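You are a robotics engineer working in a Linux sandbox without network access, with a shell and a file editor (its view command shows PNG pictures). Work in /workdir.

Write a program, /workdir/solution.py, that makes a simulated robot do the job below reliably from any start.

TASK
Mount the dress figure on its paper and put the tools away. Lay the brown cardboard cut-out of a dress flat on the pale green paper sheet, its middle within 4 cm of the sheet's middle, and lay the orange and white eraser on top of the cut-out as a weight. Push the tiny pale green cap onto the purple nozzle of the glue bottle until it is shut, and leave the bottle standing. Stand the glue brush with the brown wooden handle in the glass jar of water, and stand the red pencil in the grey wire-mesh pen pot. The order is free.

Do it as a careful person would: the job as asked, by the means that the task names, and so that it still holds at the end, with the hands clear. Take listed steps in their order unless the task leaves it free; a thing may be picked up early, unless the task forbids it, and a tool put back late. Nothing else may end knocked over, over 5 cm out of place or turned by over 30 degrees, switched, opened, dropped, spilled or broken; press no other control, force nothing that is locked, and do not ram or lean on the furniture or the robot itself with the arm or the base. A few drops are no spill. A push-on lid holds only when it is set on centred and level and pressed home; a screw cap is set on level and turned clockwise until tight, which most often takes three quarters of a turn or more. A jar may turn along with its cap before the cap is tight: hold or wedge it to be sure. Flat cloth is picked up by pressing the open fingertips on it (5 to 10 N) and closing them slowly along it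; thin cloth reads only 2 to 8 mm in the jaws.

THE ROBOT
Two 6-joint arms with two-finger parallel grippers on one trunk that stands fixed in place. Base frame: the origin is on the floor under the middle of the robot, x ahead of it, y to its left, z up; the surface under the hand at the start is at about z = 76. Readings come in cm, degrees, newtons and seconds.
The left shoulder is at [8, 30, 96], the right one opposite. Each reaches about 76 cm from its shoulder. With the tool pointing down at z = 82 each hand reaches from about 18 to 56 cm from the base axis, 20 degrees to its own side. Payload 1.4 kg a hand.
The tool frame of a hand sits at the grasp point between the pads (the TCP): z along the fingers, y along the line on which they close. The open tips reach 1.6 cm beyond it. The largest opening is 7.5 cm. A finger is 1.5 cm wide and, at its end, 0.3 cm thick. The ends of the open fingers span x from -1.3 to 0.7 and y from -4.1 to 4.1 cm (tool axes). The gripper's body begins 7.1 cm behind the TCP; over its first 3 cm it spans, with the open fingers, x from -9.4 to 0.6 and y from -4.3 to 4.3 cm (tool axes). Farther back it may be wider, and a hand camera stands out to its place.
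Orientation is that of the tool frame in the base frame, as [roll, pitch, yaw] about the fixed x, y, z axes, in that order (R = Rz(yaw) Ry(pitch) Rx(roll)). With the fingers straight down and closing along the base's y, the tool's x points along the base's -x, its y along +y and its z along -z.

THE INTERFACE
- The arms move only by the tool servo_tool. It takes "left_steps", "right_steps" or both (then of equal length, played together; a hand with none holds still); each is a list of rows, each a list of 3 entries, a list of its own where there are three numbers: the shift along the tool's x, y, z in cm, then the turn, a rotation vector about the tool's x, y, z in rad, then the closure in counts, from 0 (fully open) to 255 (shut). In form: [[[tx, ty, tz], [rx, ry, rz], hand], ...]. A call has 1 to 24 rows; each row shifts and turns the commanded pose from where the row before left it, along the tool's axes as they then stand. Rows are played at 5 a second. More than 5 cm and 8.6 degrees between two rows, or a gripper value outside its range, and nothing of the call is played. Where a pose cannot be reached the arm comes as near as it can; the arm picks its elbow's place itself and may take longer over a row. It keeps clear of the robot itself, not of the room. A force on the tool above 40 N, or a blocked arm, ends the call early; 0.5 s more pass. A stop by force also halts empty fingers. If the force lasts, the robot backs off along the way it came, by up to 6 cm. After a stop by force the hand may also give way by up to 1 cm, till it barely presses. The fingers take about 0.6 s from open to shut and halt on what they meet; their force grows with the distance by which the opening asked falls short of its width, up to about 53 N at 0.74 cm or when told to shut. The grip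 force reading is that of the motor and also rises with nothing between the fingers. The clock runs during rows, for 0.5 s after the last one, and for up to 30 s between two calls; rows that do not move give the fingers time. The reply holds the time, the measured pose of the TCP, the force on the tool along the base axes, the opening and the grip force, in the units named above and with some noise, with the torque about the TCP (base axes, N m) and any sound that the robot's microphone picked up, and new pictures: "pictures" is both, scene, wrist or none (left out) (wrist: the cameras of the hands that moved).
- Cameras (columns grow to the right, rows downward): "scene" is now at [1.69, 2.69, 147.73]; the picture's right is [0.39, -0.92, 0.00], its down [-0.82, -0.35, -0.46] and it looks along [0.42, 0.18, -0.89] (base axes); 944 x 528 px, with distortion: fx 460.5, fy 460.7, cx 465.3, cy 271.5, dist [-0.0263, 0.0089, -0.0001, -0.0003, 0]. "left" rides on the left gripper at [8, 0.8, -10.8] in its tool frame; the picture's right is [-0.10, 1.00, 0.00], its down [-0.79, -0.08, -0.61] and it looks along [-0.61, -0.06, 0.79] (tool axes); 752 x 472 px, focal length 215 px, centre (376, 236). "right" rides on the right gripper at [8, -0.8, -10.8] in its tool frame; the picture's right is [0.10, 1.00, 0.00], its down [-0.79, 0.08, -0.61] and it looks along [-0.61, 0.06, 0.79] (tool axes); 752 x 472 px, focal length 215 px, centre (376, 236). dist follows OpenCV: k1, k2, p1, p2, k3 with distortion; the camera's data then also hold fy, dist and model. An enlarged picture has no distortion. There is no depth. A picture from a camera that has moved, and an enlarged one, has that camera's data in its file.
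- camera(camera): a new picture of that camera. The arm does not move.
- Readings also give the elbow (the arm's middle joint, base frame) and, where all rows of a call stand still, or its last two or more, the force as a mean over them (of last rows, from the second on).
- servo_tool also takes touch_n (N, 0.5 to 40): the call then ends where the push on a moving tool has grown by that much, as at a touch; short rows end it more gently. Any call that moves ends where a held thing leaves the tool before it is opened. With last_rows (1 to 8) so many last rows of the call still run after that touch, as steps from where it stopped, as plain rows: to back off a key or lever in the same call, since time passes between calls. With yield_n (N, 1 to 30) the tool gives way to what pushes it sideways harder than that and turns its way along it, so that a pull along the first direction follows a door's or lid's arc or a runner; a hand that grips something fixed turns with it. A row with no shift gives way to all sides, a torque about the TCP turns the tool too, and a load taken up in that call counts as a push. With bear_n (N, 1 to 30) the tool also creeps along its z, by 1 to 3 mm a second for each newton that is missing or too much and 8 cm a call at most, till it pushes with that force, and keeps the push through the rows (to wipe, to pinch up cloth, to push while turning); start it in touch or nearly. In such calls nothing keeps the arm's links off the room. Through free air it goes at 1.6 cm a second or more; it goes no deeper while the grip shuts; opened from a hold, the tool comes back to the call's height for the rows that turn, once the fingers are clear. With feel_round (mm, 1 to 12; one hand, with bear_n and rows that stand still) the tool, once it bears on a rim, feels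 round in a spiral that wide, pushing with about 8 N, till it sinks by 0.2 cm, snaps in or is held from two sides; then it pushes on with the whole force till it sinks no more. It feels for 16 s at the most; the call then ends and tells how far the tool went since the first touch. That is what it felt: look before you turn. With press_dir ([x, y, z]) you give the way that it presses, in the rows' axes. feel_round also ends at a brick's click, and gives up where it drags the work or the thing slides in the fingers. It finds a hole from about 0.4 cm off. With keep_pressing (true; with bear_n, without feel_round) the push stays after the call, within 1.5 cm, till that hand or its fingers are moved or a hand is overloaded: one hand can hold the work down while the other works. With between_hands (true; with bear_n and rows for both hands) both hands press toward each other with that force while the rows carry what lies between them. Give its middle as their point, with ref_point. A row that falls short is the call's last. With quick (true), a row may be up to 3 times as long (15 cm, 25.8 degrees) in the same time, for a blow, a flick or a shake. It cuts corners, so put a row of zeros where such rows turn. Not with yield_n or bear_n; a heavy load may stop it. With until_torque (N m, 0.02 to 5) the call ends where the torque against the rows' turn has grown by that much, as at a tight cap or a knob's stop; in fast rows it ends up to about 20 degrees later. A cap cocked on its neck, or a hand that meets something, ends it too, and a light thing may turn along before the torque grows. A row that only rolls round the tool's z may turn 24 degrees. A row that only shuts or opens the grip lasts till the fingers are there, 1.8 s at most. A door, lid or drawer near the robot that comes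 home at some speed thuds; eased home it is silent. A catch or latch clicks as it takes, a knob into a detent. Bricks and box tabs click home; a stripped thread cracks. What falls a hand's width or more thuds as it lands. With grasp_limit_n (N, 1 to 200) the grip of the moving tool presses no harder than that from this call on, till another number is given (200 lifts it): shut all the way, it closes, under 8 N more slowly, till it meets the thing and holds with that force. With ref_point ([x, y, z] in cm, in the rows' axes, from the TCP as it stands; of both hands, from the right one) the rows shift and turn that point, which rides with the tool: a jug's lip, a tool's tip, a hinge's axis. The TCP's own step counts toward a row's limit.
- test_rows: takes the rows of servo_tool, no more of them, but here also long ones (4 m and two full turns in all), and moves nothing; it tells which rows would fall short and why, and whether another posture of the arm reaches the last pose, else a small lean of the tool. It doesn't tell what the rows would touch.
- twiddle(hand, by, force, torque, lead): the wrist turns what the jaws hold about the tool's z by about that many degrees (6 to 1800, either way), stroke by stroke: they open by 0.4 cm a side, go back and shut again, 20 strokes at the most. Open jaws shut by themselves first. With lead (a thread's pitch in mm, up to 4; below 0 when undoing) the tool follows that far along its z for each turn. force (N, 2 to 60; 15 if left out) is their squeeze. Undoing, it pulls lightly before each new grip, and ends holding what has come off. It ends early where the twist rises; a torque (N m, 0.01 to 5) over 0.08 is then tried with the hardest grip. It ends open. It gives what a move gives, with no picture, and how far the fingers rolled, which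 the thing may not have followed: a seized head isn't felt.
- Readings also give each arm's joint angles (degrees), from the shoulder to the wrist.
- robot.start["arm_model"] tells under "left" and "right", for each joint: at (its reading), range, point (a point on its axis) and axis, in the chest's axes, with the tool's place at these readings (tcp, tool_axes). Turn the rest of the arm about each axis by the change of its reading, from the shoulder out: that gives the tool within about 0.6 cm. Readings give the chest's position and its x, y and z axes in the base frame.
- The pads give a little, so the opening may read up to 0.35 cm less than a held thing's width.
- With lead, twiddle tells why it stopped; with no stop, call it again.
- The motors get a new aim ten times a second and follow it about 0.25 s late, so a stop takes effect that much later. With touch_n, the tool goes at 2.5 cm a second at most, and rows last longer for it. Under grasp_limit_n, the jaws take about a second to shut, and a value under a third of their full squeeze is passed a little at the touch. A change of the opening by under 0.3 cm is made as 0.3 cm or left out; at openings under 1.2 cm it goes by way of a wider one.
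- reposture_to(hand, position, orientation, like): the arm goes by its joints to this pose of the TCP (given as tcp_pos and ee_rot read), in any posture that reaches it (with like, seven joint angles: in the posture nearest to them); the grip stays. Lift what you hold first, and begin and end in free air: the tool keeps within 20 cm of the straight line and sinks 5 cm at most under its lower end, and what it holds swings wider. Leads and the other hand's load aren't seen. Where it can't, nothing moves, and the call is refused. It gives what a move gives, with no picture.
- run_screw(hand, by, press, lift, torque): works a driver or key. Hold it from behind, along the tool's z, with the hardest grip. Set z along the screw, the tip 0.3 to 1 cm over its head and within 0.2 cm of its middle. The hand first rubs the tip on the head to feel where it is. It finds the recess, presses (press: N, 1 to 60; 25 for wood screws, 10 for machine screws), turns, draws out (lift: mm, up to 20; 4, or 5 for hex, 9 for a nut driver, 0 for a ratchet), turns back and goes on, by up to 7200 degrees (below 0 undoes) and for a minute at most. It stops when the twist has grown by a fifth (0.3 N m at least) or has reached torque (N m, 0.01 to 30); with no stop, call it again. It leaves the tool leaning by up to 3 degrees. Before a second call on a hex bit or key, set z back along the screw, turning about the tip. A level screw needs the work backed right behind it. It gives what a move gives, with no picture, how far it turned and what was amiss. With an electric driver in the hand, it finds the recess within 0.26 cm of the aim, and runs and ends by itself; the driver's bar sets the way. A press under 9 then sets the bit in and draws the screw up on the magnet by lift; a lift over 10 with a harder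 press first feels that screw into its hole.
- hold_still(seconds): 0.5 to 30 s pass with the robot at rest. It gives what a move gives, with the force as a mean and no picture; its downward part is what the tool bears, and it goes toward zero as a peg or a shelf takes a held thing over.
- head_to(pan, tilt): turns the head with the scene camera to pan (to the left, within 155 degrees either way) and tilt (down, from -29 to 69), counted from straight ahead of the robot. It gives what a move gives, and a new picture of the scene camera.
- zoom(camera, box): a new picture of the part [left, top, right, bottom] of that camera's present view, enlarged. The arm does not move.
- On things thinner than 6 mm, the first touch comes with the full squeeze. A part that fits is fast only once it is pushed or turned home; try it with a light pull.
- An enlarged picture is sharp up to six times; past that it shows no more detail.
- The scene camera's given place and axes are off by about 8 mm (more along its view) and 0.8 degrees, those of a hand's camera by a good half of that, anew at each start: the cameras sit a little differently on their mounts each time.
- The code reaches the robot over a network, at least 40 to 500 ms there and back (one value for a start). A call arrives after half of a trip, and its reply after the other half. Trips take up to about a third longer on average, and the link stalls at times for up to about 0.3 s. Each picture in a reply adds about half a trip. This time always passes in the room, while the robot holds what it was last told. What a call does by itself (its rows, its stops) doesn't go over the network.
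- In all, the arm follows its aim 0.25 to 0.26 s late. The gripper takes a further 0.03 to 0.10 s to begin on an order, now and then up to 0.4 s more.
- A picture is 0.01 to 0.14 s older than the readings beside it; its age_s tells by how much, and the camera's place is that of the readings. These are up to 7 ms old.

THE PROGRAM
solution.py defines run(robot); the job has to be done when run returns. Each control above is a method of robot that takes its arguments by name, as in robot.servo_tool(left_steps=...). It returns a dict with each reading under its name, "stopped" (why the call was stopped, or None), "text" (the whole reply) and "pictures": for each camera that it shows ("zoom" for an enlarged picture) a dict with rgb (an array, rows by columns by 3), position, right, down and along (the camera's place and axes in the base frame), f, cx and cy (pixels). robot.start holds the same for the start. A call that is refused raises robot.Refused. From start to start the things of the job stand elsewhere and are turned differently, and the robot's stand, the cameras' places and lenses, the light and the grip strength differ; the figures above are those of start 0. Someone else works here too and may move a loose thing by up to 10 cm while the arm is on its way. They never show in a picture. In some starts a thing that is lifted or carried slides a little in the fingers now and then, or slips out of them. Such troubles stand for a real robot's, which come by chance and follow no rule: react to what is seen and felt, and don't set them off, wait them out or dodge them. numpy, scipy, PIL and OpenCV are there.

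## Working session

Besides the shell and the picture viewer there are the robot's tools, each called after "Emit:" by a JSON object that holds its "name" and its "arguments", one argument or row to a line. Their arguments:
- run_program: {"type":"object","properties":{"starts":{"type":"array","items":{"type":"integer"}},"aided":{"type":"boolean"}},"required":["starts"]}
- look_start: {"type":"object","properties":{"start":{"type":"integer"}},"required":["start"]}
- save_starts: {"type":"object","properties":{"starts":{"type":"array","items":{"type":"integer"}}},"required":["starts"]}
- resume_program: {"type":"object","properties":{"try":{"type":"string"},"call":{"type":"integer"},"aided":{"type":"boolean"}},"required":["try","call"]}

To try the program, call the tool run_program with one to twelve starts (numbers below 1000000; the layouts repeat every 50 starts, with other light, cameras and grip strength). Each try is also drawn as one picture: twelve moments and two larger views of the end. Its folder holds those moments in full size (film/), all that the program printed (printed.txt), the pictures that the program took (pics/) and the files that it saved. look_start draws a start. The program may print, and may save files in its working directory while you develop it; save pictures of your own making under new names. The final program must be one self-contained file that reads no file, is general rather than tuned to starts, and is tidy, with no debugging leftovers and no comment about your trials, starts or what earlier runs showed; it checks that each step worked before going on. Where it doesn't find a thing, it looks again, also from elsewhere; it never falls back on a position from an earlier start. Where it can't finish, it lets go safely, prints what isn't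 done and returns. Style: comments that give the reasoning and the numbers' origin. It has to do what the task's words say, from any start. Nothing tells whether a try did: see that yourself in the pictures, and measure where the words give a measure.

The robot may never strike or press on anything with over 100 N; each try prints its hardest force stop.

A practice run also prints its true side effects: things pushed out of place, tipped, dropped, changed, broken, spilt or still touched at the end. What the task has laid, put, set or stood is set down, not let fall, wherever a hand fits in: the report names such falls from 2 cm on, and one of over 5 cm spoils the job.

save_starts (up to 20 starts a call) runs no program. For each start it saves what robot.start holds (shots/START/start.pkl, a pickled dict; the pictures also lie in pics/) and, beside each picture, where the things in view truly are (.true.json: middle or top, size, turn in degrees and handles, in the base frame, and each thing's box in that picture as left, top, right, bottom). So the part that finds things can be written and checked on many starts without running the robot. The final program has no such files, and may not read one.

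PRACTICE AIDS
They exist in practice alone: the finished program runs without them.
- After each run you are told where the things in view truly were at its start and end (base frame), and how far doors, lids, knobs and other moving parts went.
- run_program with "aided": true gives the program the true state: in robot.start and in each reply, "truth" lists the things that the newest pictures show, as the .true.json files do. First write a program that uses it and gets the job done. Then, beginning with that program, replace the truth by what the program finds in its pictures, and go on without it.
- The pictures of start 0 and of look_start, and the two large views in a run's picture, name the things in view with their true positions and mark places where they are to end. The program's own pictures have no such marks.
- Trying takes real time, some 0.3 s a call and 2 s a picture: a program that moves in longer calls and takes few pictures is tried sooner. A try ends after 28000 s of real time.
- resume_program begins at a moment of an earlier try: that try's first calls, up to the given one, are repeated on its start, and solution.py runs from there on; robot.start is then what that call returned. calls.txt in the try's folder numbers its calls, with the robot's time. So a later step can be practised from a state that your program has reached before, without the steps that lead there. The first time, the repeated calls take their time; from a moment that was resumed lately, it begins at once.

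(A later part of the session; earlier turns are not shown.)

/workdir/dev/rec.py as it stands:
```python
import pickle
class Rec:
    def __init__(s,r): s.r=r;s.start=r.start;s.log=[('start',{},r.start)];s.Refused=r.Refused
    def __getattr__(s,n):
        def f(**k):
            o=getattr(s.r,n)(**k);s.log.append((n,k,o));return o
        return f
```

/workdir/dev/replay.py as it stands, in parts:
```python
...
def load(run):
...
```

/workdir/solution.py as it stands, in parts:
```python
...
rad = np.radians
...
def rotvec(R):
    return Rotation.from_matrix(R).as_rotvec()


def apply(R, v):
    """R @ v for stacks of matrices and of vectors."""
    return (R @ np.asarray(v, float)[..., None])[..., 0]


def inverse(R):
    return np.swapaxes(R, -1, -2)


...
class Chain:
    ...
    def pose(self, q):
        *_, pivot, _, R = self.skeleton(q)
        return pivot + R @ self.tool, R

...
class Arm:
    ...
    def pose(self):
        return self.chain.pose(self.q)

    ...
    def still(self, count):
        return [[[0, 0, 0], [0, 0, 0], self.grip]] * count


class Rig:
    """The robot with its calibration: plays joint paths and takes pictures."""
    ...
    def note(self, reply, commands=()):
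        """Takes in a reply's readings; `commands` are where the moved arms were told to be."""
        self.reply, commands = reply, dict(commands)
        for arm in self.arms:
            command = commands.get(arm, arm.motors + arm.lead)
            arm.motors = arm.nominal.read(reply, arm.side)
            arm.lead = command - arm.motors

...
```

```bash
cd /workdir; head -62 runs/011_start62/printed.txt | cut -c1-140
```

```text
to 82 0 0 err [-0.04 -0.02 -0.04] [-0.13  0.12 -0.08  0.1  -0.11  0.26]
to 81 0 0 err [-0.03  0.03 -0.1 ] [ 0.14 -0.04  0.33 -0.35  0.11 -0.45]
to 81 0.3 0 err [-0.04  0.01 -0.08] [-0.04 -0.01  0.21 -0.22 -0.11 -0.17]
to 81 0 0.3 err [-0.06  0.   -0.28] [ 0.11  0.65 -0.27  0.16  0.22 -0.26]
to 81.2 0 0 err [0.08 0.1  0.18] [ 0.04 -0.35  0.07 -0.01 -0.29  0.15]
to 80 0 0 err [ 0.24 -0.07  0.47] [-0.1  -0.93  0.2  -0.31 -0.22  0.06]
to 79.5 0 0 err [-0.29  0.17 -0.32] [ 0.17  0.47  0.2   0.16  0.09 -0.04]
to 79 0 0 err [-0.3   0.06 -0.36] [-0.15  0.4   0.38 -0.16 -0.2   0.05]
to 78.5 0 0 err [-0.05  0.01 -0.28] [ 0.05  0.76 -0.48  0.33  0.1  -0.15]
[ 40.09 -42.03  77.92] [-4.2   0.97  1.68] [ 0.17 -0.03  0.27 -0.21  0.17 -0.1 ] [-0.13  0.26  1.41  1.16  0.05  0.  ]
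[ 40.26 -42.06  77.6 ] [-1.28  0.23  1.87] [ 0.14 -0.01  0.5  -0.18  0.18 -0.1 ] [-0.07 -0.35  0.23  0.44  0.03  0.  ]
[ 40.29 -42.1   77.48] [-3.35  0.98  3.52] [ 0.14  0.3   0.7  -0.65  0.08 -0.1 ] [-0.05 -0.58  0.73  0.97  0.    0.02]
[ 40.3  -42.09  77.45] [-0.29 -0.18  5.55] [ 0.13  0.79  0.83 -1.24  0.08 -0.1 ] [-0.13 -1.84 -0.81  0.31  0.07  0.02]
[ 40.3  -42.1   77.43] [-3.38  1.01  7.01] [ 0.14  1.27  0.99 -1.89  0.08 -0.1 ] [-0.1  -1.77  0.16  1.12  0.02  0.08]
[ 40.3 -42.1  77.4] [-2.79  0.81  8.52] [ 0.16  1.73  1.16 -2.55  0.11 -0.11] [-0.04 -2.34 -0.26  1.1   0.05  0.01]
[ 40.31 -42.08  77.37] [-4.48  1.26 11.13] [ 0.11  2.17  1.36 -3.24  0.09 -0.1 ] [-0.14 -2.97 -0.09  1.57  0.06  0.08]
[ 40.3  -42.15  77.35] [-0.42  0.24 12.76] [ 0.21  2.7   1.44 -3.81  0.09 -0.  ] [-0.05 -4.14 -1.79  0.81  0.09  0.09]
[ 40.31 -42.12  77.33] [ 0.4   0.01 14.65] [ 0.17  3.22  1.54 -4.44  0.11 -0.01] [ 0.02 -4.97 -2.45  0.66  0.07  0.03]
[ 40.35 -42.08  77.32] [-5.01  1.24 13.94] [ 0.3   3.4   0.96 -4.72  0.1   0.2 ] [-0.22 -3.85 -0.35  1.84  0.1   0.09]
[ 40.32 -42.14  77.32] [ 2.55 -0.9  15.03] [ 0.19  2.93  1.99 -4.9   0.1  -0.  ] [-0.01 -5.47 -3.32  0.2   0.12 -0.03]
[ 40.27 -42.19  77.33] [ 3.64 -0.05 15.84] [ 0.08  3.01  2.15 -4.17  0.1  -0.22] [ 0.37 -5.99 -3.9  -0.12 -0.04  0.05]
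[ 40.28 -42.11  77.31] [-4.39  1.64 14.74] [ 0.17  3.58  0.89 -3.77  0.11 -0.  ] [-0.02 -4.15 -0.64  1.76  0.06  0.12]
[ 40.35 -41.99  77.33] [-1.61 -0.89 13.85] [ 0.52  3.33  1.44 -4.02 -0.22  0.38] [-0.51 -4.39 -1.69  1.    0.33 -0.04]
[ 40.3  -42.12  77.35] [-4.02  1.43 14.75] [ 0.04  3.58  0.98 -3.84 -0.22 -0.2 ] [-0.07 -4.22 -0.79  1.67  0.13  0.13]
[ 40.26 -42.26  77.33] [-3.57  3.22 14.44] [-0.38  3.46  1.04 -4.2  -0.1  -0.58] [ 0.58 -4.1  -0.69  1.7  -0.13  0.23]
[ 40.3  -42.15  77.32] [-0.24  0.37 14.72] [ 0.15  3.2   1.54 -4.43 -0.03  0.  ] [ 0.08 -4.9  -2.22  0.8   0.05  0.03]
[ 40.31 -42.13  77.37] [ 1.41 -0.06 11.64] [ 0.12  2.43  1.43 -3.55 -0.01 -0.  ] [ 0.14 -4.13 -2.33  0.29  0.03  0.  ]
[ 40.31 -42.13  77.39] [ 1.42 -0.35  8.89] [ 0.13  1.68  1.22 -2.56 -0.01 -0.  ] [ 0.04 -3.27 -1.99  0.08  0.04 -0.01]
[ 40.3  -42.14  77.43] [ 3.6  -1.37  5.95] [ 0.14  0.96  1.01 -1.64 -0.02  0.  ] [-0.04 -2.61 -2.31 -0.53  0.1  -0.05]
[ 40.29 -42.08  77.46] [ 3.04 -0.87  3.38] [ 0.07  0.25  0.73 -0.68  0.01 -0.01] [ 0.05 -1.68 -1.7  -0.55 -0.01 -0.02]
[ 40.28 -42.07  77.5 ] [ 3.28 -0.93  0.82] [ 0.07 -0.41  0.41  0.3   0.01 -0.01] [ 0.06 -0.87 -1.4  -0.74  0.   -0.02]
[ 40.14 -42.06  77.57] [ 3.52 -0.96 -1.9 ] [ 0.11 -1.04  0.06  1.   -0.   -0.  ] [ 0.08 -0.05 -1.11 -0.99 -0.05 -0.02]
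to 82 0 0 err [-0.06 -0.02  0.17] [-0.04 -0.23  0.01  0.29 -0.01 -0.25]
to 81 0 0 err [-0.13  0.17 -0.14] [ 0.19  0.05  0.27  0.03 -0.01 -0.15]
to 81 0.3 0 err [-0.13 -0.06 -0.09] [-0.11  0.25 -0.21  0.42 -0.   -0.21]
to 81 0 0.3 err [-0.3   0.12 -0.51] [ 0.13  0.33  0.71 -0.46  0.11  0.17]
to 81.2 0 0 err [-0.13  0.16 -0.13] [ 0.07  0.13  0.05  0.19 -0.27  0.25]
to 80 0 0 err [ 0.04 -0.02  0.22] [ 0.03 -0.33  0.08  0.04  0.11 -0.15]
to 79.5 0 0 err [-0.11 -0.01 -0.18] [-0.04  0.03  0.4  -0.35 -0.01  0.04]
to 79 0 0 err [0.12 0.13 0.05] [ 0.13  0.15 -0.43  0.33 -0.19 -0.15]
to 78.5 0 0 err [ 0.1  -0.08  0.05] [-0.04 -0.11  0.1  -0.34  0.1  -0.05]
[ 48.09 -42.08  78.12] [0.23 0.27 1.86] [-0.21  0.58  0.37  0.04  0.2   0.26] [ 0.19 -0.82 -0.49 -0.05  0.01 -0.06]
[ 48.06 -42.06  77.67] [-0.04  0.38  2.24] [-0.22  0.59  0.22  0.17  0.21  0.25] [ 0.2  -0.86 -0.4   0.09  0.   -0.03]
[ 48.07 -42.07  77.64] [0.33 0.17 4.19] [-0.21  1.01  0.37 -0.37  0.21  0.25] [ 0.16 -1.77 -0.99 -0.02  0.05 -0.06]
[ 48.07 -42.05  77.61] [0.24 0.47 5.9 ] [-0.23  1.41  0.56 -0.99  0.21  0.25] [ 0.31 -2.39 -1.24  0.09  0.06 -0.08]
[ 48.08 -42.05  77.59] [-0.42  0.56  7.06] [-0.23  1.85  0.73 -1.59  0.22  0.25] [ 0.24 -2.74 -1.25  0.27  0.19 -0.03]
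[ 48.08 -42.06  77.56] [-0.92  0.78  8.67] [-0.23  2.28  0.86 -2.14  0.21  0.25] [ 0.3  -3.32 -1.41  0.4   0.22 -0.03]
[ 48.08 -42.07  77.56] [-1.84  1.3  10.09] [-0.26  2.77  0.94 -2.69  0.08  0.16] [ 0.42 -3.67 -1.31  0.7   0.21  0.  ]
[ 48.08 -42.07  77.53] [-3.18  1.88 11.39] [-0.29  3.22  1.03 -3.19 -0.   -0.04] [ 0.47 -4.03 -1.17  0.96  0.24  0.1 ]
[ 48.09 -42.08  77.48] [-3.49  1.99 12.48] [-0.36  3.62  1.13 -3.67 -0.22 -0.24] [ 0.45 -4.32 -1.18  1.15  0.26  0.14]
[ 48.12 -42.06  77.48] [-6.79  2.26 12.42] [-0.35  3.89  0.47 -3.96 -0.42 -0.33] [ 0.16 -3.83 -0.12  1.84  0.32  0.29]
[ 48.11 -42.06  77.48] [ 2.91  1.89 13.17] [-0.49  3.38  1.54 -4.04 -0.5  -0.44] [ 1.16 -5.84 -3.64 -0.4   0.12 -0.11]
[ 48.08 -42.06  77.48] [ 2.64  1.84 13.06] [-0.64  3.23  1.9  -3.39 -0.59 -0.56] [ 1.08 -5.67 -3.49 -0.32  0.14 -0.08]
[ 48.09 -42.05  77.47] [-7.31  2.85 13.06] [-0.53  3.73  0.83 -3.28 -0.59 -0.54] [ 0.35 -4.02 -0.09  1.9   0.24  0.31]
[ 48.11 -41.96  77.48] [-2.14  0.8  12.94] [-0.13  3.55  1.13 -3.38 -0.92 -0.21] [ 0.09 -4.85 -1.89  0.72  0.46  0.08]
[ 48.11 -42.03  77.5 ] [-4.21  3.2  12.76] [-0.71  3.72  0.84 -3.26 -1.   -0.74] [ 0.83 -4.36 -1.01  1.27  0.24  0.22]
[ 48.08 -42.09  77.47] [-6.29  4.81 12.86] [-1.15  3.69  0.85 -3.51 -0.69 -1.28] [ 1.19 -4.03 -0.25  1.78  0.04  0.4 ]
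[ 48.1  -42.04  77.48] [-2.44  2.43 12.81] [-0.59  3.52  1.22 -3.69 -0.71 -0.64] [ 0.72 -4.73 -1.68  0.84  0.2   0.14]
[ 48.09 -42.04  77.52] [-2.25  2.23 10.53] [-0.59  2.85  1.04 -2.82 -0.7  -0.65] [ 0.65 -3.85 -1.3   0.74  0.16  0.14]
[ 48.09 -42.04  77.56] [2.04 1.94 8.3 ] [-0.59  2.17  0.89 -2.   -0.71 -0.64] [ 1.01 -3.67 -2.31 -0.26  0.09 -0.01]
[ 48.09 -42.03  77.6 ] [-0.07  1.6   5.87] [-0.6   1.53  0.65 -1.09 -0.7  -0.65] [ 0.63 -2.38 -1.15  0.11  0.05  0.07]
[ 48.08 -42.04  77.66] [3.44 1.07 3.45] [-0.59  0.91  0.43 -0.27 -0.71 -0.65] [ 0.79 -1.99 -1.86 -0.71 -0.08 -0.06]
```

```bash
cd /workdir
cat > dev/e6.py <<'E'
def run(robot):
    np.set_printoptions(suppress=True,precision=2,linewidth=200)
    robot=Rec(robot);rig=Rig(robot);out=[];rng=np.random.default_rng(1)
    C={a:a.motors.copy() for a in rig.arms}
    def step(tag,d,n=1,rest=0):
        k={}
        for a in rig.arms:
            p,R=a.chain.pose(C[a]+np.outer(np.linspace(0,1,n+1),d));C[a]=C[a]+d
            k[a.side+'_steps']=[[s.tolist(),t.tolist(),0] for s,t in zip(apply(inverse(R[:-1]),np.diff(p,axis=0)),rotvec(inverse(R[:-1])@R[1:]))]+a.still(rest)
        r=robot.servo_tool(**k);rig.note(r);out.append((tag,d,n,[C[a] for a in rig.arms],[a.motors for a in rig.arms]))
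    S=np.array([1,1,1,-1,1,1])
    step('go',rad([0,0,-10,0,0,0]),4)
    step('go',rad(2)*S,3);step('wait',0*S);step('wait',0*S,1,5);step('wait',0*S,1,20)
    for i in range(18): step('stair',rad(-.12)*S)
    step('wait',0*S,1,20)
    for i in range(18): step('stair',rad(.12)*S)
    c0=C[rig.arms[0]].copy()
    for i in range(90):
        aim=c0+rad(rng.normal(size=6))*[.6,1.2,2.5][i%3]*[.6,1,.8,1,1,1]
        step('rand',aim-C[rig.arms[0]],int(rng.choice([2,3,5])) if i%3!=1 else int(rng.choice([2,4])))
    pickle.dump(out,open('fr.pkl','wb'))
E
cat dev/parts/*.py dev/rec.py dev/e6.py > solution.py
```

```text
(no output)
```

Emit:
{"name": "run_program", "arguments": {
  "starts": [62,87]
}}

```text
start 62: the program ran to its end; ended at 180 s after 132 calls; force stops 0; side effects: none; picture: runs/012_start62/film.png
truly, at the start (base frame, cm): cardboard dress cut-out middle [52.6, -26.5, 76.2], turned 3.0 degrees; green paper sheet middle [34.0, -17.0, 76.2], its own corners [[23.1, -2.4, 76.1], [23.9, -32.0, 77.0], [44.9, -31.3, 77.4], [44.1, -1.9, 76.1]], 100% lying open; eraser middle [61.9, -21.3, 76.6], turned 126.0 degrees; glue bottle middle [32.2, 7.9, 82.4], turned 126.0 degrees; glue brush middle [54.4, 35.0, 76.6], turned 71.0 degrees; brush water jar middle [56.7, 1.3, 80.4], turned 100.0 degrees; pencil middle [38.4, 22.2, 76.4], turned 46.0 degrees; pen pot middle [69.1, 0.5, 80.9], turned -68.0 degrees; glue bottle cap middle [38.0, 5.0, 77.1], turned -90.0 degrees; cardboard base middle [34.9, 54.8, 76.5], turned 0.0 degrees; masking tape roll middle [65.0, 30.0, 76.9], turned -90.0 degrees; lake photo middle [56.5, 56.5, 76.1], its own corners [[51.3, 59.1, 76.0], [52.1, 52.7, 76.0], [61.7, 53.9, 76.0], [60.9, 60.3, 76.0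]], 100% lying open; rolled paper rose middle [57.0, -58.5, 76.6], turned -90.0 degrees; rolled paper rose middle [63.5, -57.5, 76.6], turned -90.0 degrees; cardboard strut middle [70.0, 51.0, 76.2], turned -102.0 degrees; rolled paper rose middle [61.5, -62.5, 76.6], turned -90.0 degrees
truly, at the end (base frame, cm): cardboard dress cut-out middle [52.6, -26.5, 76.2], turned 3.0 degrees; green paper sheet middle [34.0, -17.0, 76.2], its own corners [[23.1, -2.4, 76.1], [23.9, -32.0, 77.0], [44.9, -31.3, 77.4], [44.1, -1.9, 76.1]], 100% lying open; eraser middle [61.9, -21.3, 76.6], turned 126.0 degrees; glue bottle middle [32.2, 7.9, 82.4], turned 126.0 degrees; glue brush middle [54.4, 35.0, 76.6], turned 71.0 degrees; brush water jar middle [56.7, 1.3, 80.4], turned 100.0 degrees; pencil middle [38.4, 22.2, 76.4], turned 46.0 degrees; pen pot middle [69.1, 0.5, 80.9], turned -68.0 degrees; masking tape roll middle [65.0, 30.0, 76.9], turned -90.0 degrees; cardboard base middle [34.9, 54.8, 76.5], turned 0.0 degrees; glue bottle cap middle [38.0, 5.0, 77.1], turned -90.0 degrees; lake photo middle [56.5, 56.5, 76.1], its own corners [[51.3, 59.1, 76.0], [52.1, 52.7, 76.0], [61.7, 53.9, 76.0], [60.9, 60.3, 76.0]], 100% lying open; rolled paper rose middle [57.0, -58.5, 76.6], turned -90.0 degrees; cardboard strut middle [70.0, 51.0, 76.2], turned -102.0 degrees; rolled paper rose middle [63.5, -57.5, 76.6], turned -90.0 degrees; photo frame middle [77.6, 21.6, 76.5], turned -90.0 degrees

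start 87: the program ran to its end; ended at 186 s after 132 calls; force stops 0; side effects: none; picture: runs/012_start87/film.png
truly, at the start (base frame, cm): cardboard dress cut-out middle [51.3, -32.4, 76.2], turned -37.0 degrees; green paper sheet middle [29.0, -17.0, 76.2], its own corners [[18.1, -2.4, 76.1], [18.9, -32.0, 77.0], [39.9, -31.3, 77.4], [39.1, -1.9, 76.1]], 100% lying open; eraser middle [57.6, -8.9, 76.6], turned 12.0 degrees; glue bottle middle [42.0, 1.5, 82.4], turned -59.0 degrees; glue brush middle [42.7, 23.2, 76.6], turned 95.0 degrees; brush water jar middle [46.5, -18.7, 80.4], turned -4.0 degrees; pencil middle [25.8, 13.6, 76.4], turned -68.0 degrees; pen pot middle [52.1, 8.6, 80.9], turned 97.0 degrees; masking tape roll middle [60.0, 30.0, 76.9], turned -90.0 degrees; glue bottle cap middle [33.0, 5.0, 77.1], turned -90.0 degrees; cardboard base middle [29.9, 54.8, 76.5], turned 0.0 degrees; lake photo middle [51.5, 56.5, 76.1], its own corners [[46.3, 59.1, 76.0], [47.1, 52.7, 76.0], [56.7, 53.9, 76.0], [55.9, 60.3, 76.0]], 100% lying open; rolled paper rose middle [52.0, -58.5, 76.6], turned -90.0 degrees; cardboard strut middle [65.0, 51.0, 76.2], turned -102.0 degrees; rolled paper rose middle [58.5, -57.5, 76.6], turned -90.0 degrees; photo frame middle [72.6, 21.6, 76.5], turned -90.0 degrees
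truly, at the end (base frame, cm): cardboard dress cut-out middle [51.3, -32.4, 76.2], turned -37.0 degrees; green paper sheet middle [29.0, -17.0, 76.2], its own corners [[18.1, -2.4, 76.1], [18.9, -32.0, 77.0], [39.9, -31.3, 77.4], [39.1, -1.9, 76.1]], 100% lying open; eraser middle [57.6, -8.9, 76.6], turned 12.0 degrees; glue bottle middle [42.0, 1.5, 82.4], turned -59.0 degrees; glue brush middle [42.7, 23.2, 76.6], turned 95.0 degrees; brush water jar middle [46.5, -18.7, 80.4], turned -4.0 degrees; pencil middle [25.8, 13.6, 76.4], turned -68.0 degrees; pen pot middle [52.1, 8.6, 80.9], turned 97.0 degrees; masking tape roll middle [60.0, 30.0, 76.9], turned -90.0 degrees; lake photo middle [51.5, 56.5, 76.1], its own corners [[46.3, 59.1, 76.0], [47.1, 52.7, 76.0], [56.7, 53.9, 76.0], [55.9, 60.3, 76.0]], 100% lying open; cardboard base middle [29.9, 54.8, 76.5], turned 0.0 degrees; glue bottle cap middle [33.0, 5.0, 77.1], turned -90.0 degrees; cardboard strut middle [65.0, 51.0, 76.2], turned -102.0 degrees; photo frame middle [72.6, 21.6, 76.5], turned -90.0 degrees; rolled paper rose middle [52.0, -58.5, 76.6], turned -90.0 degrees; rolled paper rose middle [58.5, -57.5, 76.6], turned -90.0 degrees
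```

```bash
cd /workdir; cat > /tmp/p.py <<'E'
import pickle,numpy as np,cv2,glob
np.set_printoptions(suppress=True,precision=2,linewidth=200)
W,H=250,200;im=np.full((H*4,W*6,3),255,np.uint8)
for ri,f in enumerate(sorted(glob.glob('runs/012*/fr.pkl'))):
    o=pickle.load(open(f,'rb'));C=np.degrees([x[3] for x in o]);M=np.degrees([x[4] for x in o]);tag=np.array([x[0] for x in o]);n=np.array([x[2] for x in o])
    if ri==0:
        print((C-M)[1:5,1]);print(np.diff(M[4:42,1],axis=0).T[:4])
    for a in range(2):
      i=ri*2+a
      for j in range(6):
        cv2.rectangle(im,(j*W,i*H),(j*W+W,i*H+H),(100,100,100));P=lambda x,y:(int(j*W+W/2+x*30),int(i*H+H/2-y*75))
        for g in (-1,-.5,0,.5,1): cv2.line(im,P(-4,g),P(4,g),(225,225,225));cv2.line(im,P(2*g,-1.3),P(2*g,1.3),(225,225,225))
        for k in range(5,len(o)):
            x=C[k,a,j]-M[k-1,a,j];y=C[k,a,j]-M[k,a,j]
            if abs(x)<4: cv2.circle(im,P(x,y),2,(0,160,0) if tag[k]=='stair' else (0,0,255) if n[k]<3 else (255,0,0),-1)
cv2.imwrite('/tmp/m.png',im)
E
python3 /tmp/p.py
```

```text
[[ 0.21  0.37  0.61 -0.47  0.34  0.19]
 [ 0.21  0.38  0.6  -0.48  0.34  0.19]
 [ 0.19  0.37  0.6  -0.48  0.31  0.2 ]
 [ 0.16  0.31  0.6  -0.51  0.32  0.19]]
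[[-0.02 -0.03 -0.01 -0.1  -0.1  -0.02 -0.05 -0.16 -0.17 -0.13  0.01 -0.1  -0.38  0.03 -0.2   0.01 -0.08 -0.   -0.06 -0.01  0.04  0.02  0.16 -0.05  0.04  0.07  0.01  0.09  0.29  0.12  0.05  0.08
   0.22  0.09  0.1   0.14 -0.  ]
 [-0.   -0.1   0.04 -0.01 -0.01 -0.03 -0.01  0.03 -0.14  0.04 -0.06  0.02 -0.06  0.04 -0.43 -0.07  0.02 -0.04 -0.03  0.02  0.01  0.   -0.02  0.02 -0.04  0.06 -0.04  0.02  0.01  0.03 -0.03  0.02
   0.06  0.   -0.03  0.29  0.04]
 [ 0.    0.43 -0.03 -0.01 -0.39  0.01 -0.01 -0.38  0.06  0.   -0.01 -0.28 -0.08 -0.21 -0.1  -0.02 -0.38  0.01 -0.02 -0.18 -0.02  0.02  0.61  0.09  0.15 -0.04  0.05  0.02  0.1   0.02  0.27  0.04
   0.45  0.    0.39  0.04  0.  ]
 [ 0.   -0.37  0.04 -0.01  0.52 -0.07  0.2   0.2  -0.21 -0.03  0.23  0.21  0.19  0.16 -0.09  0.16  0.28  0.07  0.    0.2  -0.02 -0.19 -0.48 -0.12 -0.12  0.22 -0.12 -0.09 -0.21 -0.   -0.21 -0.17
  -0.32 -0.   -0.4   0.14 -0.03]]
```

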